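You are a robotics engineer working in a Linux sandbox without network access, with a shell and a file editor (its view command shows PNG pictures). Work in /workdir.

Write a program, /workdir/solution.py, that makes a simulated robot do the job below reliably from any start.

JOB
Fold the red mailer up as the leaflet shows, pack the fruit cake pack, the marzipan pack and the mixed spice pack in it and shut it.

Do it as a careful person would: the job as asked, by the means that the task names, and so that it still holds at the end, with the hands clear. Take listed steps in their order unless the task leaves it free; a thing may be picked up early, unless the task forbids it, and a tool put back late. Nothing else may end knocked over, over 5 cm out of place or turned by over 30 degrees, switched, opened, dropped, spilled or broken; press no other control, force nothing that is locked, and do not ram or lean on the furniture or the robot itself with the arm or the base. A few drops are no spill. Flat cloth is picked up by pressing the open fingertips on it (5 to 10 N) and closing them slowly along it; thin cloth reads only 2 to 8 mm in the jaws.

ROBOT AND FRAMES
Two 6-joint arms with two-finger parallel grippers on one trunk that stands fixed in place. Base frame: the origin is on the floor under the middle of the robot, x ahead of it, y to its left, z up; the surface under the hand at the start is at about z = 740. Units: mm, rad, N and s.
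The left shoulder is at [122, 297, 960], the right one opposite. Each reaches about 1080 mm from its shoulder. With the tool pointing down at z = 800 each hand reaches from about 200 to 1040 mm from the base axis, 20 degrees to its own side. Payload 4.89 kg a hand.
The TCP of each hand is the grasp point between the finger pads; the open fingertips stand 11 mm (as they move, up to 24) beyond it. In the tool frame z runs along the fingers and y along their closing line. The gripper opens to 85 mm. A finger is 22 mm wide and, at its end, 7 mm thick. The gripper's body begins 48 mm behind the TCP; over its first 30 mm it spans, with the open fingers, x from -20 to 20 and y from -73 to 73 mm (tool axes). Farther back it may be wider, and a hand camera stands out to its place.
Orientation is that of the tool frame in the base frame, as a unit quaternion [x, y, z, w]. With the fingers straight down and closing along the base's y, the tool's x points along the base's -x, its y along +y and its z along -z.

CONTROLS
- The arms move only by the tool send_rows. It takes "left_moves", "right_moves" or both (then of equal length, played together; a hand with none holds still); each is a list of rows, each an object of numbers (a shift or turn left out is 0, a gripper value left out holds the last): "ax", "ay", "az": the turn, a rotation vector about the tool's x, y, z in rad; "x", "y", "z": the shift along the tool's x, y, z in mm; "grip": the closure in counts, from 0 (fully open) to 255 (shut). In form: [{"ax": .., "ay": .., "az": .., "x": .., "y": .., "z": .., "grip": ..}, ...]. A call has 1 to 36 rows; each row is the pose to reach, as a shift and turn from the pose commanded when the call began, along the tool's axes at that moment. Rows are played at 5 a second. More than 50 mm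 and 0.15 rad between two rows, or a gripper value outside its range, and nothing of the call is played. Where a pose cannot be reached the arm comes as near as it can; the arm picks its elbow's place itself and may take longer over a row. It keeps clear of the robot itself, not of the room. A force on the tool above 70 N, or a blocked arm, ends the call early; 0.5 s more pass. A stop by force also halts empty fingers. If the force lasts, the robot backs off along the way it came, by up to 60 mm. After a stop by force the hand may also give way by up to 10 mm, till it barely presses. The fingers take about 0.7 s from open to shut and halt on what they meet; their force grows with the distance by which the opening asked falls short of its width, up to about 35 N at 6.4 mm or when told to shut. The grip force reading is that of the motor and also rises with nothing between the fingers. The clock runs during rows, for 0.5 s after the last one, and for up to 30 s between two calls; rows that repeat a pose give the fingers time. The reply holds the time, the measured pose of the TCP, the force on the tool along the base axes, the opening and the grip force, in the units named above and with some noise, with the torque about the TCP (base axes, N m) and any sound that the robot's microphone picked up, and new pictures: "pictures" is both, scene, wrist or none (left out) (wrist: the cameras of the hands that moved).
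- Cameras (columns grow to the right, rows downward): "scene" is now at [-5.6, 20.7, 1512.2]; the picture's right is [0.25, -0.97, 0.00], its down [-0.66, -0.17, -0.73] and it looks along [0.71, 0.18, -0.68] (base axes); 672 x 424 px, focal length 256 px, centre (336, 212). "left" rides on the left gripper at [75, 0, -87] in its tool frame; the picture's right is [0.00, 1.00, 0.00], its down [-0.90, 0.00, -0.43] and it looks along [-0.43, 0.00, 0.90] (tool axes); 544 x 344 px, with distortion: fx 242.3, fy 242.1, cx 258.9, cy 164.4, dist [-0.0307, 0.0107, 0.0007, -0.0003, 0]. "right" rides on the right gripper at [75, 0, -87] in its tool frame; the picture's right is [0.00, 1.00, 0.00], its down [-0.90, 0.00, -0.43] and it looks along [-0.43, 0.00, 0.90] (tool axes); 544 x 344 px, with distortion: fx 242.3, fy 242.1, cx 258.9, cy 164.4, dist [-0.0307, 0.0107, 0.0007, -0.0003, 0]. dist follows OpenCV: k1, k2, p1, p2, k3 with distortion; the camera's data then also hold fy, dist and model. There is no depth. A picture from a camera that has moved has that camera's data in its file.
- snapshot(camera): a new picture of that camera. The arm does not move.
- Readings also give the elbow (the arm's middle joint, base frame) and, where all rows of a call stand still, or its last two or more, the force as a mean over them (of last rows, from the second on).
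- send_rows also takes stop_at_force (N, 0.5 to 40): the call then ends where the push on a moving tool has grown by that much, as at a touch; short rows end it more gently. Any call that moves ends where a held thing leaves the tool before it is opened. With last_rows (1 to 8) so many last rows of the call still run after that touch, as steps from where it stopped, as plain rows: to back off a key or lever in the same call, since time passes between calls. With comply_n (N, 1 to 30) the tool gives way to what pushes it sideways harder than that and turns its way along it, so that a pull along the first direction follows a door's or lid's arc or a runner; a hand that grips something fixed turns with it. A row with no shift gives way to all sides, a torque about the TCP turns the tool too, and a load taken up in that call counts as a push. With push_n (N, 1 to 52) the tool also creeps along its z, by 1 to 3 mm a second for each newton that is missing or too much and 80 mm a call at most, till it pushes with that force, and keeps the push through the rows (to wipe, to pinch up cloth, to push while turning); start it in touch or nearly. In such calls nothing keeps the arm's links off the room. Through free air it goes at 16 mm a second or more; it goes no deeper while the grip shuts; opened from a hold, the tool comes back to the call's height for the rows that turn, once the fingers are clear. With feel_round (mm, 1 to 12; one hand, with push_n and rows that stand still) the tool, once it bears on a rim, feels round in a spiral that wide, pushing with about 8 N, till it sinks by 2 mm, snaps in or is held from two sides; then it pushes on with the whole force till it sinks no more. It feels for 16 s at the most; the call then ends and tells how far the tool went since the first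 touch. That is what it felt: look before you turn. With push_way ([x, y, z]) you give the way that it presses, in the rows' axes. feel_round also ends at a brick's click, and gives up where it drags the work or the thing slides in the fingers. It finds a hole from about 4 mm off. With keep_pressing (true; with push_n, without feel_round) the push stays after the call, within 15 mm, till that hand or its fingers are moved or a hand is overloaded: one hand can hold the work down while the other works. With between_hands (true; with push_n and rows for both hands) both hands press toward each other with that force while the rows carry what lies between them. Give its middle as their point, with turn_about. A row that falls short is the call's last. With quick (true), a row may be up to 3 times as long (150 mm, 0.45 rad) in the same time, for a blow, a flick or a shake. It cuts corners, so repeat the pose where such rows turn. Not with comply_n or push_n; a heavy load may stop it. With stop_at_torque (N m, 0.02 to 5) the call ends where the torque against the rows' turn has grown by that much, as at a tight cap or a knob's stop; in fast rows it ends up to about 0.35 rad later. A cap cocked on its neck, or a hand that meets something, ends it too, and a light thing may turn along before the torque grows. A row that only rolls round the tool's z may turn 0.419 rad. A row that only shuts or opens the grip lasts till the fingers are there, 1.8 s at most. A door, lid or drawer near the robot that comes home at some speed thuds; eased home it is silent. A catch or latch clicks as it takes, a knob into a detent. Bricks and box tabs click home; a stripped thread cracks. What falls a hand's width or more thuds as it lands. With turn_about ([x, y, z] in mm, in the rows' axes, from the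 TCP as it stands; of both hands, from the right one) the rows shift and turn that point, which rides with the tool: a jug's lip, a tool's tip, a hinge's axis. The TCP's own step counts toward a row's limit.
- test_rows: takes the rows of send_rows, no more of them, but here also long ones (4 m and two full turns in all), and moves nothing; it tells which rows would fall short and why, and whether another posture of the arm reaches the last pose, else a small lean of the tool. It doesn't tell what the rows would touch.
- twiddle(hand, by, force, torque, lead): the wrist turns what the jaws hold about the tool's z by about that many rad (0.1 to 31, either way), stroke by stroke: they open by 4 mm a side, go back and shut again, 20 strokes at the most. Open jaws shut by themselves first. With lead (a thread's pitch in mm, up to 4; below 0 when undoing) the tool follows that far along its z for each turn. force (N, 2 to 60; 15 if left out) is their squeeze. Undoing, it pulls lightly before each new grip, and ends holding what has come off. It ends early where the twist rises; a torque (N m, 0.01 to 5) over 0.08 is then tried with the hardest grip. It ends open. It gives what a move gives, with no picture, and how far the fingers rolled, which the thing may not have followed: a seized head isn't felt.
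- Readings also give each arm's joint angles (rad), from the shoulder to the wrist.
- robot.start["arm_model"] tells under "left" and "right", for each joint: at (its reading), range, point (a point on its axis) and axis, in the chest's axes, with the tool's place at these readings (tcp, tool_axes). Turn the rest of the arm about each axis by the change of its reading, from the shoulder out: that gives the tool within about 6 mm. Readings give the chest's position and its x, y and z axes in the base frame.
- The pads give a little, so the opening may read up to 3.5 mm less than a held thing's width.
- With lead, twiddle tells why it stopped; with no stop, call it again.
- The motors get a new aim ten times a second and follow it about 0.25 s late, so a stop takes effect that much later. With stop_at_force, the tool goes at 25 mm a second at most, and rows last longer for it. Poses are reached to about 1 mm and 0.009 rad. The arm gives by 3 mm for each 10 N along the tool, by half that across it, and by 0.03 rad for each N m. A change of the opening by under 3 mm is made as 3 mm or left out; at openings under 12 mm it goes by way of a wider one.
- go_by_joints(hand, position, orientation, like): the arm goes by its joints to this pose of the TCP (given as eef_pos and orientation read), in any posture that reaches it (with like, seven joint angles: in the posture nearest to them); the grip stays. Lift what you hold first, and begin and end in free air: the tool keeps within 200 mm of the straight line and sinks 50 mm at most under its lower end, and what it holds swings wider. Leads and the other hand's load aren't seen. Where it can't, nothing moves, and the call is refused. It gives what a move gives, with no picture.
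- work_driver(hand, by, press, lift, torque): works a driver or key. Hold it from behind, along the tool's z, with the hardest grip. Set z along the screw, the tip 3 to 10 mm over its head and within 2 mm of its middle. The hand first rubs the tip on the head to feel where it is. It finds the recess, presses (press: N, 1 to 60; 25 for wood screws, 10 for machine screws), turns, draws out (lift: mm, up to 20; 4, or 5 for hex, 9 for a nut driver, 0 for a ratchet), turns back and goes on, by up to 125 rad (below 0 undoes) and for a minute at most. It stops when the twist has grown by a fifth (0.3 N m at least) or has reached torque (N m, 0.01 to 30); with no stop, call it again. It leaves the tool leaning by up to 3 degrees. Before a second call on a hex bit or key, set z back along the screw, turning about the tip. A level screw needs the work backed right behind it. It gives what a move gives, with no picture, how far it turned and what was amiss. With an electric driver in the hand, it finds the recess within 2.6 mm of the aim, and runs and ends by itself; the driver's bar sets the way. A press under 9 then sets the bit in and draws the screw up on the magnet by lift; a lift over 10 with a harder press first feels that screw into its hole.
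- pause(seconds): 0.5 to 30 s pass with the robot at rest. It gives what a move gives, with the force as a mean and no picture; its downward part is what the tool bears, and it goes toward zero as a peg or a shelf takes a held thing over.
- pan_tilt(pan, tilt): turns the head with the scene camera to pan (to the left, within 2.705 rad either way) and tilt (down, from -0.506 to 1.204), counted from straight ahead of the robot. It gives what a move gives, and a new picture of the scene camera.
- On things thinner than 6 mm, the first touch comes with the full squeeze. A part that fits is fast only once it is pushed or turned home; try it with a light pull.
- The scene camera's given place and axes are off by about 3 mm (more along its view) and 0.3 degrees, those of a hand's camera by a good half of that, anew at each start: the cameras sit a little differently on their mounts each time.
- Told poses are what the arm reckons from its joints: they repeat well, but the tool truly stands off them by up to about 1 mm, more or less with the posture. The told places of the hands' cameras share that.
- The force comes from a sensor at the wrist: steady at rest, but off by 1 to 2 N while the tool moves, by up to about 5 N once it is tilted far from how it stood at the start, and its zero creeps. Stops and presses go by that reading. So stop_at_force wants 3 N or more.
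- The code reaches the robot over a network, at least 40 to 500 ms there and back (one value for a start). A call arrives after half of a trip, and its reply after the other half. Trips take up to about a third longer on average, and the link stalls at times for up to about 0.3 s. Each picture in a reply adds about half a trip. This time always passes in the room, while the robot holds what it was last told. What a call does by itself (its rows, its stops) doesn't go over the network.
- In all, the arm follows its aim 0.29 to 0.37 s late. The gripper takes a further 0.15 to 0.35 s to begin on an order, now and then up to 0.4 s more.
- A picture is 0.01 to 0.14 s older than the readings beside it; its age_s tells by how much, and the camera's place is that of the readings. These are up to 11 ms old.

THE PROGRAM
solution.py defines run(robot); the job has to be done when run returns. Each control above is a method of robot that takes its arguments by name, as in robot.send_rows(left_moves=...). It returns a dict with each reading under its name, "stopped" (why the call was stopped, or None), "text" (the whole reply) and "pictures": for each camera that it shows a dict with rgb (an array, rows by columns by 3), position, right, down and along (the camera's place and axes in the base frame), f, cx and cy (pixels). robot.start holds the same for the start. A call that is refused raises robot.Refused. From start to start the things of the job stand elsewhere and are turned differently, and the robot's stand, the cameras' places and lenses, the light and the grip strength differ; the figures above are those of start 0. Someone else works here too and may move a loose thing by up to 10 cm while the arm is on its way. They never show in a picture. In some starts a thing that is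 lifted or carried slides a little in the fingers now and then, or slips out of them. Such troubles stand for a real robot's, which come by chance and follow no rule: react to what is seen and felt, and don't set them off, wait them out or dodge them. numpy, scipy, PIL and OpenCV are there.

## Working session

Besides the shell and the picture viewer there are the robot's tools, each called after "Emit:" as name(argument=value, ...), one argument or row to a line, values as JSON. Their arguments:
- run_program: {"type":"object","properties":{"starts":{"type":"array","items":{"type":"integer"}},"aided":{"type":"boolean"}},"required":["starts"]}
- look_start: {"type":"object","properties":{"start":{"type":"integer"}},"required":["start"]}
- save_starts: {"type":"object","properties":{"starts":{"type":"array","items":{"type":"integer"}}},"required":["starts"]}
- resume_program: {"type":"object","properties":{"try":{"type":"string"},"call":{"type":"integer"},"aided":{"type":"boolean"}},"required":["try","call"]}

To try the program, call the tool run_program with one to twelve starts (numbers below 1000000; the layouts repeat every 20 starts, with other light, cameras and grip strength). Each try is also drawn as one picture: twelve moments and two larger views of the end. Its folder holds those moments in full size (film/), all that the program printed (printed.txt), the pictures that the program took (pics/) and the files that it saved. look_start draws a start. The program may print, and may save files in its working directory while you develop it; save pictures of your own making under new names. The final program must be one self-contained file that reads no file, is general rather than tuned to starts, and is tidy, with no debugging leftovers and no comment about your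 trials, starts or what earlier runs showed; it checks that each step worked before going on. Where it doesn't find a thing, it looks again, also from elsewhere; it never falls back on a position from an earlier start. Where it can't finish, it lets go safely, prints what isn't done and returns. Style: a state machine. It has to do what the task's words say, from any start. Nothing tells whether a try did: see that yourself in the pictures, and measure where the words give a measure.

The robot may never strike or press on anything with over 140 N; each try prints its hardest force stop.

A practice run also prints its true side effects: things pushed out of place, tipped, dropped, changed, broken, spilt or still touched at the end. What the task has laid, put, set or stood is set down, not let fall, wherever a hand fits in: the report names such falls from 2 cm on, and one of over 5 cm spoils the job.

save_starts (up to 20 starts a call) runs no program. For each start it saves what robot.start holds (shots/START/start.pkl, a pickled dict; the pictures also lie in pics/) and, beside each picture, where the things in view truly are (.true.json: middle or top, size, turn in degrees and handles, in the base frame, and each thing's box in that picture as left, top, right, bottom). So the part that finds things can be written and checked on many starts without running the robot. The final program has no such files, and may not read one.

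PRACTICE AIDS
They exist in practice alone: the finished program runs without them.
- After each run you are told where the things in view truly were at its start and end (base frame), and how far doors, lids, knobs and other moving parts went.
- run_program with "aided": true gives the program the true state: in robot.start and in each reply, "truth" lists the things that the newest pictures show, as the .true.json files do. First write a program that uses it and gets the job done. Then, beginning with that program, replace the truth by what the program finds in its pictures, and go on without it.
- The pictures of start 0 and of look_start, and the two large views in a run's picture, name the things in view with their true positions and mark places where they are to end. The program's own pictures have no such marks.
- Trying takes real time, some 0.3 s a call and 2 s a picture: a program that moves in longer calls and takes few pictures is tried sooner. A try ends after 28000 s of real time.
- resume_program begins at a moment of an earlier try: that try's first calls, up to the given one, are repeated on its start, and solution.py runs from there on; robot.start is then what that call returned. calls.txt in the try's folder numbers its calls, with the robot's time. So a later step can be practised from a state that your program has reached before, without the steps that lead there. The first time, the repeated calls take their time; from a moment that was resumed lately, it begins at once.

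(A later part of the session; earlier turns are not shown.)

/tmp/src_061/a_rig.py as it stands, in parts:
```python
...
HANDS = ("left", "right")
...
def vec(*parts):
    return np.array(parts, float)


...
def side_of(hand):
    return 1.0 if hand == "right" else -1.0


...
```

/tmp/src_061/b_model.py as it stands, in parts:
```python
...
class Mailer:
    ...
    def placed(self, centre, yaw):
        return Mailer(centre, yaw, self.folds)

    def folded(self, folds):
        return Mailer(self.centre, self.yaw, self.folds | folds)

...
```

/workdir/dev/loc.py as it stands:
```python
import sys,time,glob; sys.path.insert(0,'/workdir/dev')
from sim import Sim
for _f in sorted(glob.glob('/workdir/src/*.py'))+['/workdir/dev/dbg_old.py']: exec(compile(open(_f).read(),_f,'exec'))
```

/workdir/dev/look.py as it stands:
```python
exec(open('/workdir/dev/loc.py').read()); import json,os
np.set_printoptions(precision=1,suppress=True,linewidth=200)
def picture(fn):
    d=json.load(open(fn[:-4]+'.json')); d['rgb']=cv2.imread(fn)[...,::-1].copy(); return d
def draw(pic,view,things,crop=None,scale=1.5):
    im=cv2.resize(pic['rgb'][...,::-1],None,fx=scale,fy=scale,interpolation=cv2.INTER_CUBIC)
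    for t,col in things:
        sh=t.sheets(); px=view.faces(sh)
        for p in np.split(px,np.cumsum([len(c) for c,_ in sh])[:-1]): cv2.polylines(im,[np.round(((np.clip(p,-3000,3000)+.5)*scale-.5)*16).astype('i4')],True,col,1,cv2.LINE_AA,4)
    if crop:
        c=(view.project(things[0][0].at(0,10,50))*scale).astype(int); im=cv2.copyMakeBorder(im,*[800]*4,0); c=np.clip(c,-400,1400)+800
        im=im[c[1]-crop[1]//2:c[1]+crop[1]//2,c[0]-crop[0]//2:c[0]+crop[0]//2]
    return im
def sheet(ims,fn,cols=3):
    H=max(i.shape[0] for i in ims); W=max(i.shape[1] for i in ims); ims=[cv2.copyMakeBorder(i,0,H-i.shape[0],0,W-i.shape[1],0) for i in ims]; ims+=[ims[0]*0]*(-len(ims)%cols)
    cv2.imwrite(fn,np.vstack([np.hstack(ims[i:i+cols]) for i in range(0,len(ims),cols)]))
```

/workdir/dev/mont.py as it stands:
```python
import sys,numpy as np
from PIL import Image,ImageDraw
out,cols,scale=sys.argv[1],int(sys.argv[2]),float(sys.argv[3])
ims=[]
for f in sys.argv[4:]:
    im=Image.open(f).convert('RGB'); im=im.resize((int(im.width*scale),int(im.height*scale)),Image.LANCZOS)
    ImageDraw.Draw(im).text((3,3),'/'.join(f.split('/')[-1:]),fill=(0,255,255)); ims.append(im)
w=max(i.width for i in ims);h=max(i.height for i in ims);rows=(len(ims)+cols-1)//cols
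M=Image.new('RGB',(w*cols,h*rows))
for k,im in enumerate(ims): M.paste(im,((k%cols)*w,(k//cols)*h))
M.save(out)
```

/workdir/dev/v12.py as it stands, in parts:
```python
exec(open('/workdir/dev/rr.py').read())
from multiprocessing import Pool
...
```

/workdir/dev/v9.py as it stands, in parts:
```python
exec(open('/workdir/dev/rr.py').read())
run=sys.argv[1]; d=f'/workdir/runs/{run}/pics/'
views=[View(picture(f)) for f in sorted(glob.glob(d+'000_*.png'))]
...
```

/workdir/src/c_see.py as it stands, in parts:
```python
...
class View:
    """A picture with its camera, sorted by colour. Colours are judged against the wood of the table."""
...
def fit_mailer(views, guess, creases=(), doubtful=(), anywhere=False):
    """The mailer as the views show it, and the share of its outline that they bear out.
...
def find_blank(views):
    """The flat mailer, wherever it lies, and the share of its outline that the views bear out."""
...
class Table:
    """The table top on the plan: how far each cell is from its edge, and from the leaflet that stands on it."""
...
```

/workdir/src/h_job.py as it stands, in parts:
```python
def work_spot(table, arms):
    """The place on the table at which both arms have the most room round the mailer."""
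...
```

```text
truly, at the end (base frame, mm): red mailer middle [707.0, 192.0, 741.0], turned -90.0 degrees; fruit cake pack middle [698.0, 713.0, 755.0], turned 86.0 degrees; red mailer inside top [711.0, 192.0, 743.0], turned -90.0 degrees; mixed spice pack middle [816.0, 774.0, 750.0], turned 25.0 degrees; red mailer left front ear middle [632.0, 306.0, 766.0], turned to -22.0 degrees (shut 90.0, open 0.0); red mailer left inner wall middle [706.0, 372.0, 774.0], turned to 19.9 degrees (shut 90.0, open 0.0); red mailer front wall middle [641.0, 192.0, 770.0], turned to 77.2 degrees (shut 90.0, open 0.0); red mailer left wall top middle [706.0, 345.0, 757.0], turned to 0.6 degrees (shut 90.0, open 0.0); red mailer left outer wall middle [706.0, 314.0, 749.0], turned to 14.4 degrees (shut 90.0, open 0.0); red mailer left back ear middle [747.0, 281.0, 775.0], turned to 93.5 degrees (shut 90.0, open 0.0); red mailer left lid wing middle [820.0, 296.0, 840.0], turned to 0.1 degrees (shut 90.0, open 0.0); red mailer right front ear middle [667.0, 99.0, 774.0], turned to 82.8 degrees (shut 90.0, open 0.0); red mailer lid middle [820.0, 192.0, 839.0], turned to -28.7 degrees (shut 90.0, open 0.0); red mailer back wall middle [773.0, 192.0, 770.0], turned to 75.4 degrees (shut 90.0, open 0.0); red mailer right inner wall middle [707.0, 62.0, 811.0], turned to 66.7 degrees (shut 90.0, open 0.0); red mailer tuck flap middle [876.0, 192.0, 900.0], turned to 0.2 degrees (shut 90.0, open 0.0)
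truly, parts that move: red mailer left front ear turns from 90 (shut) to 0 (open) degrees: -0 at the start, -48.9 to -0 on the way, -22 at the end; red mailer front wall turns from 90 (shut) to 0 (open) degrees: 0 at the start, 0 to 152.1 on the way, 77.2 at the end; red mailer left outer wall turns from 90 (shut) to 0 (open) degrees: -0 at the start, -0.1 to 98.2 on the way, 14.4 at the end; red mailer left wall top turns from 90 (shut) to 0 (open) degrees: 0 at the start, 0 to 14.7 on the way, 0.6 at the end; red mailer left inner wall turns from 90 (shut) to 0 (open) degrees: 0 at the start, 0 to 47.2 on the way, 19.9 at the end; red mailer right front ear turns from 90 (shut) to 0 (open) degrees: -0 at the start, -48.9 to 155.7 on the way, 82.8 at the end; red mailer left back ear turns from 90 (shut) to 0 (open) degrees: 0 at the start, -14 to 159.7 on the way, 93.5 at the end; red mailer right outer wall turns from 90 (shut) to 0 (open) degrees: -0 at the start, -0.1 to 96.3 on the way, 41.7 at the end
Setback in locking the inner walls: stopped in row 3 (right hand): the force on the tool passed its limit at 73 N (the readings are from after the stop); the commanded pose is now the measured one
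Setback in locking the inner walls: stopped in row 25 (right hand): the force on the tool passed its limit at 75 N (the readings are from after the stop); the commanded pose is now the measured one
Setback in locking the inner walls: stopped in row 25 (right hand): the force on the tool passed its limit at 73 N (the readings are from after the stop); the commanded pose is now the measured one
Setback in locking the inner walls: stopped in row 25 (right hand): the force on the tool passed its limit at 73 N (the readings are from after the stop); the commanded pose is now the measured one
Setback in locking the inner walls: stopped in row 25 (right hand): the force on the tool passed its limit at 71 N (the readings are from after the stop); the commanded pose is now the measured one
Setback in locking the inner walls: stopped in row 2 (right hand): the force on the tool passed its limit at 75 N (the readings are from after the stop); the commanded pose is now the measured one
Stopped because it did not work in several attempts. Not done: locking the inner walls, folding the lid's wings and tuck flap, packing, shutting the lid.

start 111: the program ran to its end; ended at 1032 s after 336 calls; force stops 0; side effects: none; picture: runs/062_start111/film.png
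truly, at the start (base frame, mm): red mailer middle [900.0, 211.0, 741.0], turned 79.0 degrees; fruit cake pack middle [949.0, 473.0, 755.0], turned 109.0 degrees; red mailer inside top [896.0, 212.0, 743.0], turned 79.0 degrees; marzipan pack middle [659.0, 7.0, 749.0], turned -54.0 degrees; mixed spice pack middle [506.0, -68.0, 750.0], turned 105.0 degrees; red mailer tuck flap middle [648.0, 260.0, 741.0], turned to -0.0 degrees (shut 90.0, open 0.0); red mailer right lid wing middle [747.0, 346.0, 741.0], turned to 0.0 degrees (shut 90.0, open 0.0); red mailer lid middle [729.0, 245.0, 741.0], turned to -0.0 degrees (shut 90.0, open 0.0); red mailer right back ear middle [837.0, 342.0, 741.0], turned to 0.0 degrees (shut 90.0, open 0.0); red mailer left lid wing middle [708.0, 143.0, 741.0], turned to 0.0 degrees (shut 90.0, open 0.0); red mailer back wall middle [813.0, 228.0, 741.0], turned to -0.0 degrees (shut 90.0, open 0.0); red mailer left back ear middle [793.0, 114.0, 741.0], turned to 0.0 degrees (shut 90.0, open 0.0)
truly, at the end (base frame, mm): red mailer left wall top middle [636.0, 274.0, 799.0], turned to 92.6 degrees (shut 90.0, open 0.0); red mailer right wall top middle [671.0, 97.0, 799.0], turned to 92.0 degrees (shut 90.0, open 0.0); red mailer left outer wall middle [636.0, 277.0, 771.0], turned to 89.5 degrees (shut 90.0, open 0.0); red mailer left lid wing middle [638.0, 266.0, 776.0], turned to 88.9 degrees (shut 90.0, open 0.0); red mailer right outer wall middle [671.0, 93.0, 771.0], turned to 89.5 degrees (shut 90.0, open 0.0); red mailer right lid wing middle [669.0, 105.0, 776.0], turned to 90.0 degrees (shut 90.0, open 0.0); red mailer left inner wall middle [637.0, 270.0, 771.0], turned to 86.7 degrees (shut 90.0, open 0.0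); red mailer right inner wall middle [670.0, 100.0, 771.0], turned to 87.3 degrees (shut 90.0, open 0.0); red mailer lid middle [654.0, 185.0, 797.0], turned to 91.5 degrees (shut 90.0, open 0.0); red mailer back wall middle [711.0, 196.0, 771.0], turned to 90.9 degrees (shut 90.0, open 0.0); red mailer front wall middle [595.0, 174.0, 770.0], turned to 89.5 degrees (shut 90.0, open 0.0)
truly, parts that move: red mailer tuck flap turns from 90 (shut) to 0 (open) degrees: -0 at the start, -0 to 109 on the way, 88.1 at the end; red mailer right lid wing turns from 90 (shut) to 0 (open) degrees: 0 at the start, 0 to 155.2 on the way, 90 at the end; red mailer lid turns from 90 (shut) to 0 (open) degrees: -0 at the start, -52.6 to 91.5 on the way, 91.5 at the end; red mailer right back ear turns from 90 (shut) to 0 (open) degrees: 0 at the start, -12.2 to 159.2 on the way, 89.5 at the end; red mailer left lid wing turns from 90 (shut) to 0 (open) degrees: 0 at the start, -0.5 to 151.5 on the way, 88.9 at the end; red mailer back wall turns from 90 (shut) to 0 (open) degrees: -0 at the start, -0 to 140.6 on the way, 90.9 at the end; red mailer left back ear turns from 90 (shut) to 0 (open) degrees: 0 at the start, -12.2 to 160.6 on the way, 89.5 at the end; red mailer left inner wall turns from 90 (shut) to 0 (open) degrees: 0 at the start, -0.4 to 129.6 on the way, 86.7 at the end
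The mailer is folded, packed and shut.

start 112: the program ran to its end; ended at 948 s after 324 calls; force stops 1, the hardest at 70 N; side effects: none; picture: runs/062_start112/film.png
truly, at the start (base frame, mm): red mailer middle [774.0, 317.0, 741.0], turned -96.0 degrees; fruit cake pack middle [832.0, 610.0, 755.0], turned -155.0 degrees; red mailer inside top [778.0, 316.0, 743.0], turned -96.0 degrees; marzipan pack middle [702.0, -6.0, 749.0], turned 88.0 degrees; mixed spice pack middle [840.0, -66.0, 750.0], turned 47.0 degrees; red mailer front wall middle [687.0, 326.0, 741.0], turned to 0.0 degrees (shut 90.0, open 0.0); red mailer left front ear middle [700.0, 441.0, 741.0], turned to -0.0 degrees (shut 90.0, open 0.0); red mailer right front ear middle [676.0, 210.0, 741.0], turned to -0.0 degrees (shut 90.0, open 0.0); red mailer right inner wall middle [755.0, 131.0, 741.0], turned to 0.0 degrees (shut 90.0, open 0.0); red mailer left outer wall middle [787.0, 439.0, 741.0], turned to -0.0 degrees (shut 90.0, open 0.0); red mailer right wall top middle [758.0, 163.0, 741.0], turned to 0.0 degrees (shut 90.0, open 0.0); red mailer left wall top middle [790.0, 471.0, 741.0], turned to 0.0 degrees (shut 90.0, open 0.0); red mailer left inner wall middle [793.0, 502.0, 741.0], turned to 0.0 degrees (shut 90.0, open 0.0); red mailer right outer wall middle [762.0, 195.0, 741.0], turned to -0.0 degrees (shut 90.0, open 0.0); red mailer back wall middle [862.0, 308.0, 741.0], turned to -0.0 degrees (shut 90.0, open 0.0); red mailer left back ear middle [872.0, 423.0, 741.0], turned to 0.0 degrees (shut 90.0, open 0.0)
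truly, at the end (base frame, mm): red mailer left wall top middle [676.0, 231.0, 799.0], turned to 92.6 degrees (shut 90.0, open 0.0); red mailer right wall top middle [710.0, 54.0, 799.0], turned to 92.4 degrees (shut 90.0, open 0.0); red mailer left outer wall middle [676.0, 234.0, 771.0], turned to 89.5 degrees (shut 90.0, open 0.0); red mailer left lid wing middle [678.0, 224.0, 776.0], turned to 88.9 degrees (shut 90.0, open 0.0); red mailer right outer wall middle [711.0, 51.0, 771.0], turned to 89.5 degrees (shut 90.0, open 0.0); red mailer right lid wing middle [709.0, 63.0, 776.0], turned to 91.0 degrees (shut 90.0, open 0.0); red mailer left inner wall middle [677.0, 227.0, 771.0], turned to 86.7 degrees (shut 90.0, open 0.0); red mailer right inner wall middle [710.0, 58.0, 771.0], turned to 86.9 degrees (shut 90.0, open 0.0); red mailer lid middle [694.0, 143.0, 797.0], turned to 91.5 degrees (shut 90.0, open 0.0); red mailer back wall middle [751.0, 154.0, 771.0], turned to 90.8 degrees (shut 90.0, open 0.0); red mailer front wall middle [635.0, 131.0, 770.0], turned to 89.5 degrees (shut 90.0, open 0.0)
truly, parts that move: red mailer front wall turns from 90 (shut) to 0 (open) degrees: 0 at the start, 0 to 151.4 on the way, 89.5 at the end; red mailer left front ear turns from 90 (shut) to 0 (open) degrees: -0 at the start, -46.3 to 161.3 on the way, 89.5 at the end; red mailer right front ear turns from 90 (shut) to 0 (open) degrees: -0 at the start, -46.3 to 157.9 on the way, 89.5 at the end; red mailer right inner wall turns from 90 (shut) to 0 (open) degrees: 0 at the start, 0 to 131.7 on the way, 86.9 at the end; red mailer left outer wall turns from 90 (shut) to 0 (open) degrees: -0 at the start, -0 to 97.8 on the way, 89.5 at the end; red mailer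 right wall top turns from 90 (shut) to 0 (open) degrees: 0 at the start, -0.1 to 94.6 on the way, 92.4 at the end; red mailer left wall top turns from 90 (shut) to 0 (open) degrees: 0 at the start, -0.1 to 94.6 on the way, 92.6 at the end; red mailer left inner wall turns from 90 (shut) to 0 (open) degrees: 0 at the start, 0 to 130.2 on the way, 86.7 at the end
Setback in folding the front wall: stopped in row 16 (right hand): the force on the tool passed its limit at 70 N (the readings are from after the stop); the commanded pose is now the measured one
The mailer is folded, packed and shut.
```

View /workdir/runs/062_start110/film.png

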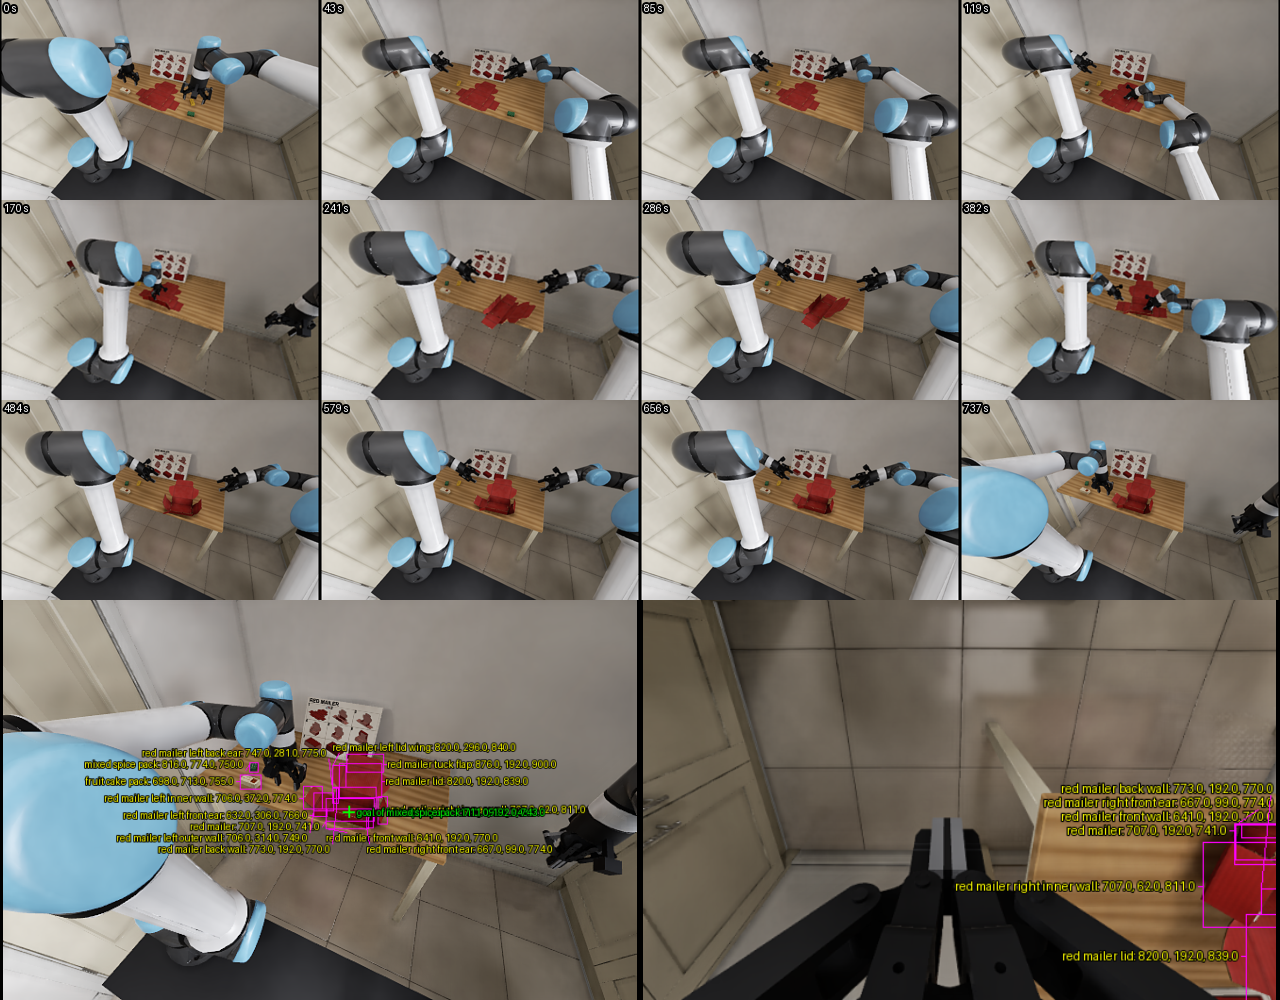

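```bash
cd /workdir; ls runs/062_start110 runs/062_start110/pics | head -80; cat runs/062_start110/calls.txt | cut -c1-150 | sed -n 1,12p; cat dev/rr.py
```

```text
runs/062_start110:
calls.txt
film
film.png
pics
printed.txt
solution.py

runs/062_start110/pics:
000_left.json
000_left.png
000_right.json
000_right.png
000_scene.json
000_scene.png
001_left.json
001_left.png
001_right.json
001_right.png
001_scene.json
001_scene.png
004_left.json
004_left.png
016_left.json
016_left.png
016_right.json
016_right.png
016_scene.json
016_scene.png
021_left.json
021_left.png
033_left.json
033_left.png
033_right.json
033_right.png
033_scene.json
033_scene.png
043_left.json
043_left.png
043_right.json
043_right.png
043_scene.json
043_scene.png
047_left.json
047_left.png
047_scene.json
047_scene.png
065_left.json
065_left.png
065_right.json
065_right.png
065_scene.json
065_scene.png
074_left.json
074_left.png
074_right.json
074_right.png
074_scene.json
074_scene.png
094_left.json
094_left.png
094_right.json
094_right.png
094_scene.json
094_scene.png
107_left.json
107_left.png
107_right.json
107_right.png
107_scene.json
107_scene.png
115_left.json
115_left.png
115_right.json
115_right.png
115_scene.json
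115_scene.png
130_left.json
130_left.png
130_right.json
1 5.1 s send_rows
2 11.4 s send_rows
3 16.2 s send_rows
4 18.0 s send_rows
5 20.2 s send_rows
6 23.0 s send_rows
7 24.5 s send_rows
8 29.5 s send_rows
9 32.4 s send_rows
10 34.4 s send_rows
11 36.1 s send_rows
12 43.3 s send_rows
"""Replay helpers for runs made with dev/dbg.py."""
import sys,glob,json,os,re,pickle,zlib,time
for _f in sorted(glob.glob('/workdir/src/*.py')): exec(compile(open(_f).read(),_f,'exec'))
_l=open('/workdir/dev/look.py').read().split('\n',1)[1]; exec(_l)
def looks(run):
    """call number -> list of picture files"""
    d=f'/workdir/runs/{run}'; G={}
    for f in sorted(glob.glob(d+'/pics/*.png')): G.setdefault(int(os.path.basename(f).split('_')[0]),[]).append(f)
    L=open(d+'/trace.txt').read().split('\n'); calls=[0]
    for a,b in zip(L,L[1:]):
        if a[:1].isdigit() and (' pics' in a or b.startswith('   ') and not any(' pics' in x for x in L[:6])): calls.append(int(a.split()[0]))
    ks=sorted(G)
    if len(ks)==len(calls)-1: calls=calls[1:]
    assert len(ks)==len(calls),(run,len(ks),len(calls))
    return {c:G[k] for c,k in zip(calls,ks)}
def truths(run):
    """call number -> poses of packs and mailer as the trace has them"""
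    out={}; now={}
    for l in open(f'/workdir/runs/{run}/trace.txt'):
        if l[:1].isdigit():
            for k,v in re.findall(r'(cake|marz|spic|mail)\(([-\d ]+)\)',l): now[k]=[float(x) for x in v.split()]
            out[int(l.split()[0])]=dict(now)
    return out
def fit(run,n):
    c,y,f,springy,exp,T,fresh=pickle.load(open(f'/workdir/runs/{run}/fit_{n}.pkl','rb')); m=T['red mailer']
    true=Mailer(vec(*m['centre'][:2],740),m['yaw'],{k[11:]:t['now'] for k,t in T.items() if 'now' in t and 'mailer' in k})
    packs={k:Pack(k,vec(*T[k]['centre'])-UP*PACK_SIZES[k][2]/2,T[k]['yaw']) for k in PACK_SIZES if k in T}
    return Mailer(c,y,f),springy,exp,true,packs,fresh
```

```bash
cd /workdir && ls runs/062_start110/pics/*.png | xargs -n1 basename | tr '\n' ' '; cat dev/look.py; sed -n 88,160p runs/062_start110/calls.txt | tr '\n' ';' | sed 's/ send_rows//g'; python3 dev/mont.py m.png 3 0.75 runs/062_start110/pics/{094,107,115,130}_{left,right,scene}.png
```

```text
000_left.png 000_right.png 000_scene.png 001_left.png 001_right.png 001_scene.png 004_left.png 016_left.png 016_right.png 016_scene.png 021_left.png 033_left.png 033_right.png 033_scene.png 043_left.png 043_right.png 043_scene.png 047_left.png 047_scene.png 065_left.png 065_right.png 065_scene.png 074_left.png 074_right.png 074_scene.png 094_left.png 094_right.png 094_scene.png 107_left.png 107_right.png 107_scene.png 115_left.png 115_right.png 115_scene.png 130_left.png 130_right.png 130_scene.png 140_left.png 140_right.png 140_scene.png 160_left.png 160_right.png 160_scene.png 179_left.png 179_right.png 179_scene.png 200_left.png 200_right.png 200_scene.png 214_left.png 214_right.png 214_scene.png 227_left.png 227_right.png 227_scene.png 239_left.png 239_right.png 239_scene.png 251_left.png 251_right.png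 251_scene.png exec(open('/workdir/dev/loc.py').read()); import json,os
np.set_printoptions(precision=1,suppress=True,linewidth=200)
def picture(fn):
    d=json.load(open(fn[:-4]+'.json')); d['rgb']=cv2.imread(fn)[...,::-1].copy(); return d
def draw(pic,view,things,crop=None,scale=1.5):
    im=cv2.resize(pic['rgb'][...,::-1],None,fx=scale,fy=scale,interpolation=cv2.INTER_CUBIC)
    for t,col in things:
        sh=t.sheets(); px=view.faces(sh)
        for p in np.split(px,np.cumsum([len(c) for c,_ in sh])[:-1]): cv2.polylines(im,[np.round(((np.clip(p,-3000,3000)+.5)*scale-.5)*16).astype('i4')],True,col,1,cv2.LINE_AA,4)
    if crop:
        c=(view.project(things[0][0].at(0,10,50))*scale).astype(int); im=cv2.copyMakeBorder(im,*[800]*4,0); c=np.clip(c,-400,1400)+800
        im=im[c[1]-crop[1]//2:c[1]+crop[1]//2,c[0]-crop[0]//2:c[0]+crop[0]//2]
    return im
def sheet(ims,fn,cols=3):
    H=max(i.shape[0] for i in ims); W=max(i.shape[1] for i in ims); ims=[cv2.copyMakeBorder(i,0,H-i.shape[0],0,W-i.shape[1],0) for i in ims]; ims+=[ims[0]*0]*(-len(ims)%cols)
    cv2.imwrite(fn,np.vstack([np.hstack(ims[i:i+cols]) for i in range(0,len(ims),cols)]))
88 313.2 s;89 318.4 s;90 323.0 s;91 324.4 s;92 327.8 s;93 332.0 s;94 336.9 s pause;95 339.2 s;96 341.7 s;97 346.1 s;98 350.9 s pause;99 353.3 s;100 354.6 s;101 356.4 s;102 360.4 s;103 365.0 s;104 366.4 s;105 369.0 s;106 374.0 s;107 378.9 s pause;108 382.1 s;109 383.4 s;110 385.0 s;111 388.1 s;112 392.6 s;113 394.0 s;114 398.7 s;115 400.5 s;116 401.6 s;117 403.8 s;118 406.6 s;119 408.7 s;120 410.9 s;121 413.1 s;122 414.4 s;123 416.6 s;124 423.0 s;125 425.8 s pause;126 428.6 s;127 430.0 s;128 431.7 s;129 435.3 s;130 440.1 s;131 441.5 s;132 446.5 s;133 448.2 s;134 449.4 s;135 451.6 s;136 454.3 s;137 456.5 s;138 458.6 s;139 460.8 s;140 462.3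 s;141 464.7 s;142 471.0 s;143 473.9 s pause;144 477.5 s;145 478.8 s;146 480.4 s;147 484.0 s;148 488.6 s;149 490.3 s;150 491.9 s;151 493.9 s;152 499.7 s;153 502.7 s;154 508.7 s;155 511.2 s;156 512.8 s;157 515.6 s;158 517.6 s;159 520.0 s;160 522.7 s;
```

View /workdir/m.png

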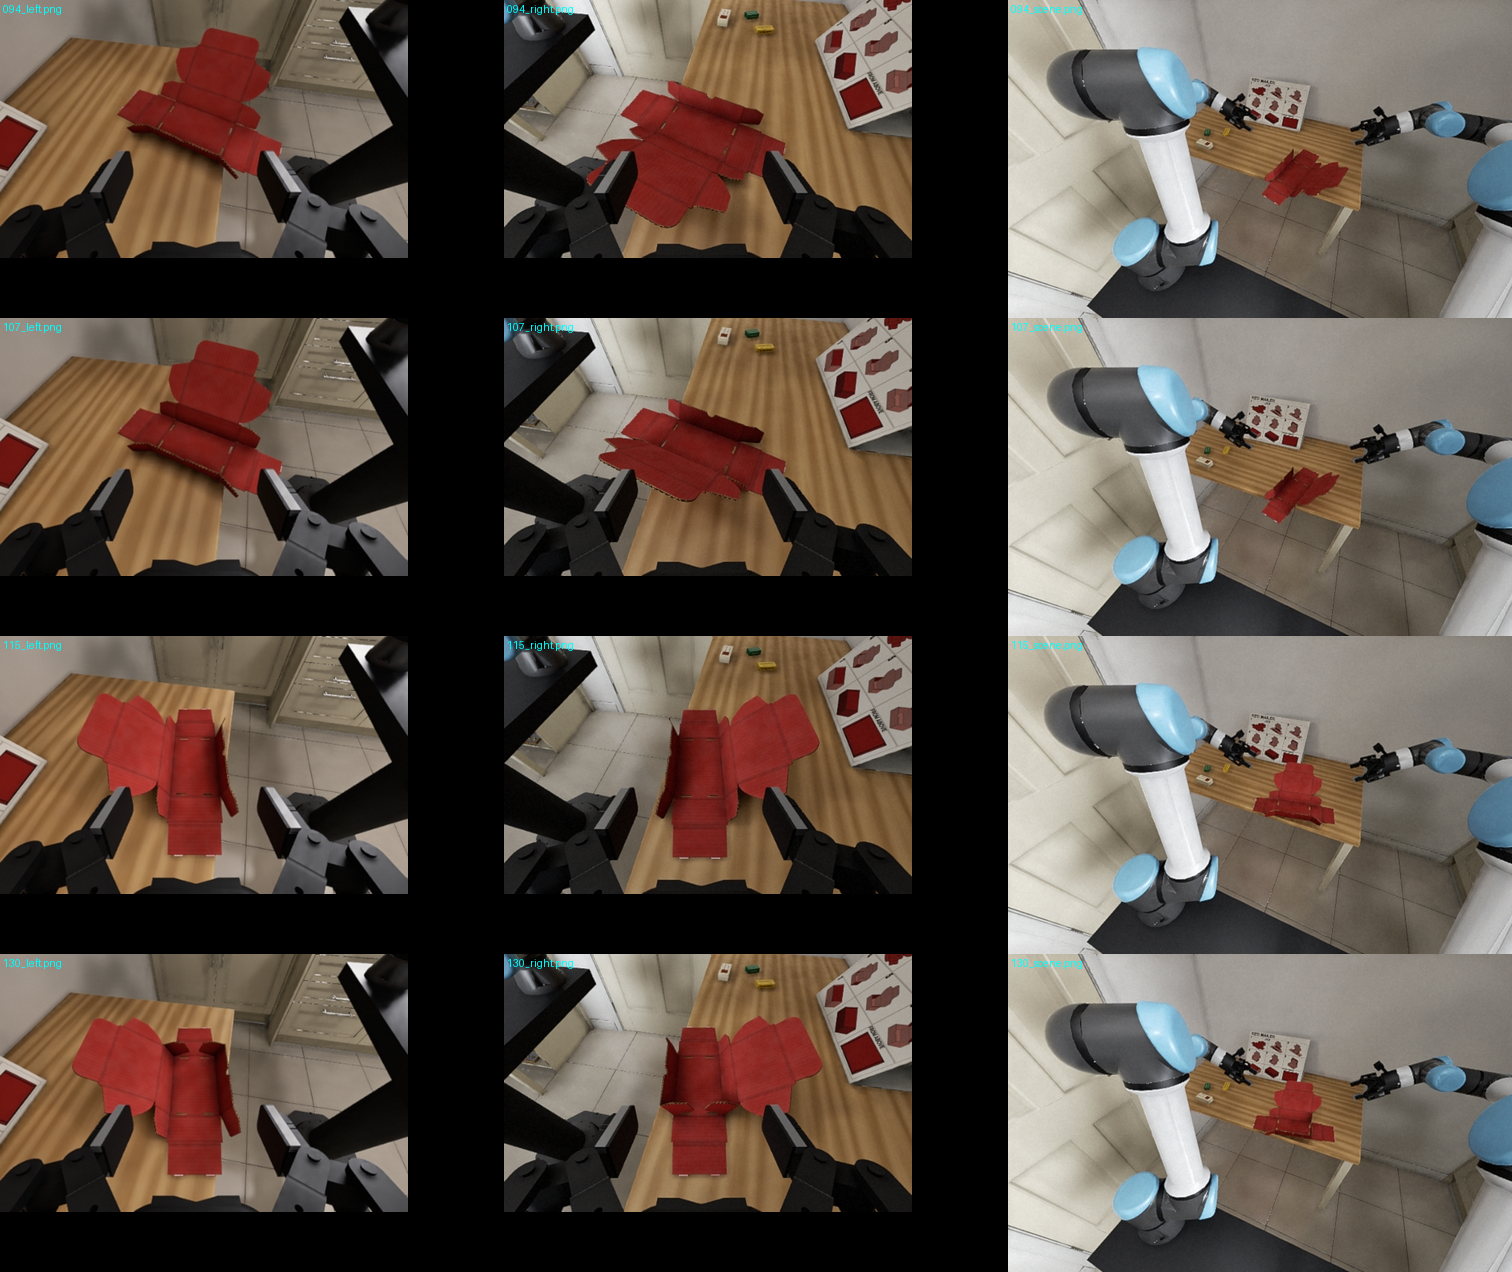

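```bash
cd /workdir && cat > dev/v13.py <<'EOF'
"""Replays the chain of fits of a tidy run: python3 dev/v13.py RUN"""
exec(open('/workdir/dev/rr.py').read())
run=sys.argv[1]; d=f'/workdir/runs/{run}/pics/'
def views(n): return [View(picture(f)) for f in sorted(glob.glob(d+f'{n:03d}_*.png'))]
def show(n,b,s,names): print(n,b.centre[:2],round(b.yaw,1),f'{s:.2f}',{short(k):round(b.folds[k]) for k in names})
def short(k):
    for a, b in (('left ', 'L'), ('right ', 'R'), ('wall top', 'top'), (' wall', ''), ('front ear', 'fe'), ('back ear', 'be'), ('lid wing', 'wing'), (' flap', '')): k = k.replace(a, b)
    return k
box,s=find_blank(views(0)); springy=[]
plan=[(1,{},None),(43,{},None),(65,{"front wall": 85, "left front ear": -16, "right front ear": -16},None),(74,{},165),(94,{"back wall": 38, "front wall": 77},None),(107,{"back wall": 74, "lid": -27},None),(115,{},-79),
 (130,{"right back ear":92,"right front ear":92},None),(140,{"left back ear":92},None),(160,{"left outer wall":52,"left inner wall":21},None),(179,{"right outer wall":52,"right inner wall":21},None)]
ims=[]
for n,exp,yaw in plan:
    V=views(n)
    if yaw: box=box.placed(work_spot(Table(views(0)),{h:type('A',(),{'foot':vec(122,297*-side_of(h),0)}) for h in HANDS}),yaw)
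    box,s=fit_mailer(V,box.folded(exp),springy,list(exp)); springy=list(dict.fromkeys([*springy,*exp])); show(n,box,s,springy)
    if n in(65,107,115,130): ims+=[draw(picture(f),v,[(box,(0,255,0))],crop=(480,420),scale=2 if 'scene' in f else 1.4) for f,v in zip(sorted(glob.glob(d+f'{n:03d}_*.png')),V)]
sheet(ims,'/workdir/m.png')
EOF
python3 dev/v13.py 062_start110
```

```text
1 [735.4 380.9] -97.2 0.99 {}
43 [732.7 345.6] -97.0 0.98 {}
65 [734.5 346.2] -96.8 0.96 {'front': 88, 'Lfe': 56, 'Rfe': -24}
74 [693.8 134.4] 165.1 0.94 {'front': 87, 'Lfe': 72, 'Rfe': -23}
94 [694.8 135.4] 165.1 0.93 {'front': 76, 'Lfe': 67, 'Rfe': -21, 'back': 38}
107 [696.  136.2] 165.1 0.92 {'front': 76, 'Lfe': 64, 'Rfe': -21, 'back': 75, 'lid': -27}
115 [691.1 133.8] -79.0 0.90 {'front': 77, 'Lfe': 66, 'Rfe': -24, 'back': 71, 'lid': -28}
130 [691.7 133.9] -79.0 0.94 {'front': 67, 'Lfe': 76, 'Rfe': 88, 'back': 66, 'lid': -29, 'Rbe': 93}
140 [692.  133.7] -78.9 0.94 {'front': 67, 'Lfe': 84, 'Rfe': 90, 'back': 64, 'lid': -29, 'Rbe': 93, 'Lbe': 93}
160 [692.9 132.9] -78.7 0.91 {'front': 66, 'Lfe': 87, 'Rfe': 89, 'back': 64, 'lid': -29, 'Rbe': 92, 'Lbe': 91, 'Louter': 52, 'Linner': 23}
179 [693.5 134. ] -78.8 0.86 {'front': 66, 'Lfe': 87, 'Rfe': 94, 'back': 64, 'lid': -29, 'Rbe': 93, 'Lbe': 90, 'Louter': 52, 'Linner': 18, 'Router': 51, 'Rinner': 24}
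```

```bash
cd /workdir && nproc && ls -d runs/0{55,60,61}_* | wc -l && grep -n "fit \|^==" runs/061_start87/trace.txt | cut -c1-190 | head -70; grep -h "fold_back_wall" runs/049_start*/trace.txt | cut -c1-170 | head -24
```

```text
2
32
1:== survey after call 0
3:   fit True [723.2 276.6] -155.8 {}
7:== clear_table after call 1
20:   fit True [723.3 276.7] -155.7 {}
24:== clear_table after call 12
37:   fit True [723.4 276.6] -155.8 {}
41:== clear_table after call 23
42:== front_wall after call 23
46:   fit True [722.7 278.3] -155.8 {}
63:   fit True [725.2 275.6] -155.5 {'front': 86, 'Lfe': -15, 'Rfe': -16}
67:== clear_table after call 42
68:== move_to_spot after call 42
76:   fit True [650.7 171.6] 165.2 {'front': 85, 'Lfe': -14, 'Rfe': -15}
80:== clear_table after call 49
81:== move_to_spot after call 49
82:== back_wall after call 49
99:   fit True [651.7 173. ] 165.2 {'front': 76, 'Lfe': -14, 'Rfe': -14, 'back': 38}
100:== back_wall after call 65
113:   fit True [668.8 250.2] 163.1 {'front': 76, 'Lfe': -17, 'Rfe': -16, 'back': 66, 'lid': -17}
117:== back_wall after call 76
118:== turn_to_front after call 76
126:   fit True [651.5 169.3] -79.0 {'front': 76, 'Lfe': -16, 'Rfe': -16, 'back': 61, 'lid': -19}
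127:== turn_to_front after call 83
128:== ears after call 83
142:   fit True [651.9 169.8] -79.1 {'front': 66, 'Lfe': -16, 'Rfe': 90, 'back': 57, 'lid': -20, 'Rbe': 90}
143:== ears after call 96
157:   fit True [652.7 170.1] -79.0 {'front': 63, 'Lfe': 95, 'Rfe': 89, 'back': 57, 'lid': -20, 'Rbe': 90, 'Lbe': 94}
158:== ears after call 109
159:== outer_walls after call 109
177:   fit True [653.  169.1] -78.7 {'front': 64, 'Lfe': 96, 'Rfe': 92, 'back': 56, 'lid': -19, 'Rbe': 93, 'Lbe': 93, 'Louter': 51, 'Linner': 24}
178:== outer_walls after call 126
197:   fit True [653.6 170.4] -78.9 {'front': 64, 'Lfe': 99, 'Rfe': 93, 'back': 55, 'lid': -19, 'Rbe': 94, 'Lbe': 93, 'Louter': 50, 'Linner': 20, 'Router': 53, 'Rinner': 21}
198:== outer_walls after call 144
199:== inner_walls after call 144
218:   fit True [653.2 172.6] -78.5 {'Lfe': 101, 'lid': -26, 'Lbe': 96, 'Louter': 51, 'Linner': 19}
233:   fit True [653.9 171. ] -79.0 {'lid': -22}
234:== inner_walls after call 176
235:== lid_flaps after call 176
255:   fit True [654.5 171.3] -78.9 {'lid': -21, 'Rwing': 91}
259:== lid_flaps after call 195
279:   fit True [656.2 172.1] -78.5 {'lid': -21, 'Rwing': 91, 'Lwing': 89}
283:== lid_flaps after call 214
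299:   fit True [657.4 172.7] -78.6 {'lid': -19, 'Rwing': 91, 'Lwing': 91, 'tuck': 63}
303:== lid_flaps after call 229
304:== pack after call 229
328:== pack after call 248
352:== pack after call 267
369:== pack after call 280
372:   fit True [659.1 173.3] -78.9 {'lid': -19, 'Rwing': 90, 'Lwing': 90, 'tuck': 63}
373:== shut after call 282
392:   fit True [659.1 175.4] -78.6 {'lid': 85, 'Rwing': 90, 'Lwing': 90, 'tuck': 83}
123 383s back_wall/fold_back_wall R24 w0 z204    
124 385s back_wall/fold_back_wall R4 w0 z71    
125 389s fold_back_wall/hold L11 w0 z12 r[1,-2,-4]   
127 397s back_wall/fold_back_wall R34 w0 z35 l[-7,0,35] r[-5,-15,10] back=138 lid=-50 Lbe=-6 Rbe=-6  
128 402s back_wall/fold_back_wall pause  l[-6,0,35] r[-3,-13,9] back=140 lid=-52 Lbe=-12 Rbe=-12  
129 406s back_wall/fold_back_wall R11 w0 z88 l[-7,-1,37] back=74 lid=-26 Rbe=-1 Lbe=-1  
130 407s fold_back_wall/let_go L2 w0 z30    
131 408s fold_back_wall/let_go L3 w0 z142    
90 305s back_wall/fold_back_wall R24 w0 z204    
91 307s back_wall/fold_back_wall R4 w0 z70    
92 311s fold_back_wall/hold L11 w0 z13    
94 320s back_wall/fold_back_wall R34 w0 z35 l[-6,2,35] r[-6,-14,15] back=138 lid=-49 Lbe=-5 Rbe=-5  
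95 325s back_wall/fold_back_wall pause  l[-6,3,35] r[-4,-12,13] back=140 lid=-51 Lbe=-10 Rbe=-10  
96 329s back_wall/fold_back_wall R11 w0 z89 l[-6,2,36] back=74 lid=-25 Rbe=-1 Lbe=-1  
97 331s fold_back_wall/let_go L2 w0 z28    
98 332s fold_back_wall/let_go L3 w0 z140    
95 304s back_wall/fold_back_wall R24 w0 z204    
96 306s back_wall/fold_back_wall R4 w0 z71 r[0,-5,0]   
97 310s fold_back_wall/hold L11 w0 z12 r[0,-4,-1]   
99 319s back_wall/fold_back_wall R34 w0 z35 l[-6,1,34] r[-6,-16,14] back=137 lid=-49 Lbe=-5 Rbe=-5  
100 324s back_wall/fold_back_wall pause  l[-6,1,34] r[-4,-14,13] lid=-51 Lbe=-8 Rbe=-8  
101 328s back_wall/fold_back_wall R11 w0 z89 l[-7,0,35] back=74 lid=-26 Rbe=-1 Lbe=-1  
102 330s fold_back_wall/let_go L2 w0 z29 r[0,-4,-1]   
103 331s fold_back_wall/let_go L3 w0 z141    
```

```bash
cd /workdir && for f in runs/0{49,50,51,52,53,54,55,56,57,58,59,60,61}_*/trace.txt; do grep -h -B2 "passed its limit" $f | grep -v '^!!\|^--\|^   ' | cut -c1-230 | sed "s|^|$(echo $f | cut -d/ -f2) |"; done 2>/dev/null
```

```text
049_start3 39 122s fold_front_wall/prise L1 w0 z1 r[-8,-6,33]   
049_start3 40 124s fold_front_wall/prise L9 p16 w0 z2 l[-14,-5,7] r[-3,-2,33]   
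049_start3 41 125s fold_front_wall/prise L6 p16 w0 z1 r[-1,-3,6] mail(725 246 741 -69)  ['stopped in row 3 (right hand): the force on the tool passed its limit at 70 N (the readings are from after the stop); the commanded pose is now the me'
049_start7 70 216s fold_back_wall/hold L11 w0 z12    
049_start7 71 217s hold/bear_down L2 p35 w0 z9 l[-8,0,23]   
049_start7 72 225s back_wall/fold_back_wall R34 w0 z36 l[-3,4,4] r[-3,-4,8] mail(651 171 741 165) back=130 lid=-40  ['stopped in row 34 (left hand): the force on the tool passed its limit at 70 N (the readings are from after the stop); the c
054_start27 28 87s fold_front_wall/prise L6 w0/21.6 z3 r[-9,-4,35]   
054_start27 29 88s fold_front_wall/prise L1 w0/22.0 z-0 r[-9,-4,35]   
054_start27 30 90s fold_front_wall/prise L9 p16 w0/22.0 z-2 r[-2,-3,3] mail(726 273 741 -156)  ['row 5 (right hand): force on tool passed its limit at 70 N (readings are from after stop)']
060_start86 35 117s fold_front_wall/prise R21 w0/17.9 z3 l[-9,-4,35]   
060_start86 36 118s fold_front_wall/prise R1 w0/17.3 z-0 l[-8,-3,35]   
060_start86 37 120s fold_front_wall/prise R9 p16 w0/18.0 z-1    ['row 5 (left hand): force on tool passed its limit at 70 N (readings are from after stop)']
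060_start86 46 146s fold_front_wall/prise R21 w0/17.9 z3 l[-8,-3,35]   
060_start86 47 147s fold_front_wall/prise R1 w0/17.8 z0 l[-7,-3,35]   
060_start86 48 148s fold_front_wall/prise R9 p16 w0/17.9 z-1 l[-2,0,4]   ['row 5 (left hand): force on tool passed its limit at 70 N (readings are from after stop)']
061_start87 68 223s fold_back_wall/hold L11 w0/35.1 z13    
061_start87 69 224s hold/bear_down L2 p35 w0/34.9 z8 l[-4,0,18]   
061_start87 70 232s back_wall/fold_back_wall R34 w0/35.0 z38 l[-1,3,4] r[-3,-4,5]   ['row 34 (left hand): force on tool passed its limit at 70 N (readings are from after stop)']
```

```bash
cd /workdir && grep -h "fold_front_wall" runs/061_start87/trace.txt runs/049_start*/trace.txt | cut -c1-170 | head -40; awk '{print}' runs/062_start112/calls.txt | sed -n 20,75p | tr '\n' ';' | sed 's/ send_rows//g'; ls runs/062_start112/pics | grep scene.png | tr '\n' ' '
```

```text
27 92s fold_front_wall/prise L23 w0/35.9 z134 r[-10,-4,34]   
28 94s fold_front_wall/prise L6 w0/35.9 z3 r[-10,-4,33]   
29 95s fold_front_wall/prise L1 w0/36.3 z-0 r[-9,-4,33]   
30 97s fold_front_wall/prise L6 p6 w0/35.0 z0 l[-2,6,1] r[-9,-4,33]   
31 100s fold_front_wall/prise L9 p16 w0/35.1 z0 l[-5,16,2] r[-7,-5,33]   
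32 102s fold_front_wall/prise L6 p16 w0/35.1 z11 l[-2,13,-2] r[-6,-6,33]   
33 104s fold_front_wall/prise L6 p16 w0/35.2 z31 l[-5,13,3] r[-6,-7,34]   
34 106s fold_front_wall/prise L6 p16 w0/34.7 z49 l[-5,10,9] r[-5,-7,34]   
35 107s fold_front_wall/prise L2 w0/35.7 z8 r[-6,-7,35]   
36 111s front_wall/fold_front_wall L14 w0/34.9 z27 l[-10,10,16] r[-4,-6,34]   
37 116s front_wall/fold_front_wall pause  l[-5,6,10] r[-4,-6,34]   
38 118s front_wall/fold_front_wall L7 w0/35.8 z94 r[-5,-6,34]   
75 231s fold_front_wall/prise R23 w0 z125 l[-8,-3,35]   
76 233s fold_front_wall/prise R5 w0 z2 l[-8,-3,36]   
77 234s fold_front_wall/prise R4 p5 w0 z0 l[-7,-3,35] r[-3,-2,7]   
78 235s fold_front_wall/prise R1 w0 z0 l[-7,-3,35] r[-2,-1,5]   
79 238s fold_front_wall/prise R9 p16 w0 z0 l[-5,-1,34] r[-7,-15,9]   
80 240s fold_front_wall/prise R6 p16 w0 z7 l[-4,1,34] r[-3,-12,-1] front=7  
81 242s fold_front_wall/prise R6 p16 w0 z28 l[-1,4,35] r[-5,-16,3] mail(698 210 741 -19) front=28  
82 244s fold_front_wall/prise R6 p16 w0 z43 l[-1,4,35] r[-2,-5,1] front=58  
83 245s fold_front_wall/prise R2 w0 z14 l[-1,4,36] front=25  
84 248s front_wall/fold_front_wall R14 w0 z27 l[0,4,34] r[-7,-10,15] front=144 Rfe=-17 Lfe=-17  
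85 253s front_wall/fold_front_wall pause  l[0,4,35] r[-5,-5,11] front=148 Rfe=-32 Lfe=-32  
86 255s front_wall/fold_front_wall R7 w0 z93 l[-1,4,35] front=85 Rfe=-13 Lfe=-13  
42 135s fold_front_wall/prise L21 w0 z3 r[-6,-4,34]   
43 136s fold_front_wall/prise L4 p5 w0 z0 r[-6,-4,34]   
44 138s fold_front_wall/prise L1 w0 z0 r[-6,-4,34]   
45 140s fold_front_wall/prise L9 p16 w0 z0 l[-14,4,6] r[0,-3,33] mail(778 317 741 -96)  
46 143s fold_front_wall/prise L6 p16 w0 z10 l[-15,3,-1] r[3,-2,33] front=9  
47 145s fold_front_wall/prise L6 p16 w0 z29 l[-15,5,3] r[5,-2,32] mail(780 317 741 -96) front=30  
48 147s fold_front_wall/prise L6 p16 w0 z45 l[-6,1,2] r[4,-2,32] front=58  
49 148s fold_front_wall/prise L2 w0 z13 r[4,-2,32] front=26  
50 153s front_wall/fold_front_wall L16 w0 z27 l[-8,0,17] r[7,-4,32] mail(782 316 741 -98) front=142 Lfe=-13 Rfe=-13  
51 157s front_wall/fold_front_wall pause  l[-3,0,12] r[6,-4,32] front=146 Lfe=-26 Rfe=-26  
52 160s front_wall/fold_front_wall L7 w0 z93 r[6,-4,33] front=142 Rfe=-19 Lfe=-19  
55 176s fold_front_wall/prise L24 w0 z127 r[-6,-8,34]   
56 178s fold_front_wall/prise L5 w0 z3 r[-7,-8,34]   
57 179s fold_front_wall/prise L4 p5 w0 z-0 l[-3,-1,7] r[-6,-8,34]   
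58 180s fold_front_wall/prise L1 w0 z-0 l[-2,0,5] r[-6,-8,34]   
59 183s fold_front_wall/prise L9 p16 w0 z0 l[-8,14,6] r[-5,-8,34]   
20 64.0 s;21 66.3 s;22 68.3 s;23 69.8 s;24 77.1 s;25 82.1 s;26 83.2 s;27 85.8 s;28 91.9 s;29 93.4 s;30 94.3 s;31 96.2 s;32 98.7 s;33 100.7 s;34 102.6 s;35 104.5 s;36 105.7 s;37 109.6 s;38 111.2 s;39 113.4 s;40 114.9 s;41 116.2 s;42 121.2 s;43 126.0 s;44 127.1 s;45 129.7 s;46 135.4 s;47 138.6 s;48 143.1 s pause;49 145.2 s;50 146.3 s;51 147.8 s;52 154.0 s;53 159.1 s;54 163.5 s;55 164.7 s;56 166.7 s;57 169.2 s;58 170.5 s;59 172.0 s;60 175.7 s;61 177.4 s;62 178.9 s;63 185.9 s;64 190.9 s;65 195.2 s;66 198.1 s;67 200.6 s;68 208.5 s;69 210.0 s;70 212.3 s;71 217.8 s;72 224.3 s;73 227.1 s;74 229.6 s;75 236.3 s;000_scene.png 001_scene.png 018_scene.png 032_scene.png 036_scene.png 055_scene.png 058_scene.png 067_scene.png 080_scene.png 090_scene.png 109_scene.png 122_scene.png 130_scene.png 144_scene.png 158_scene.png 177_scene.png 196_scene.png 214_scene.png 231_scene.png 251_scene.png 271_scene.png 288_scene.png 343_scene.png 362_scene.png 
```

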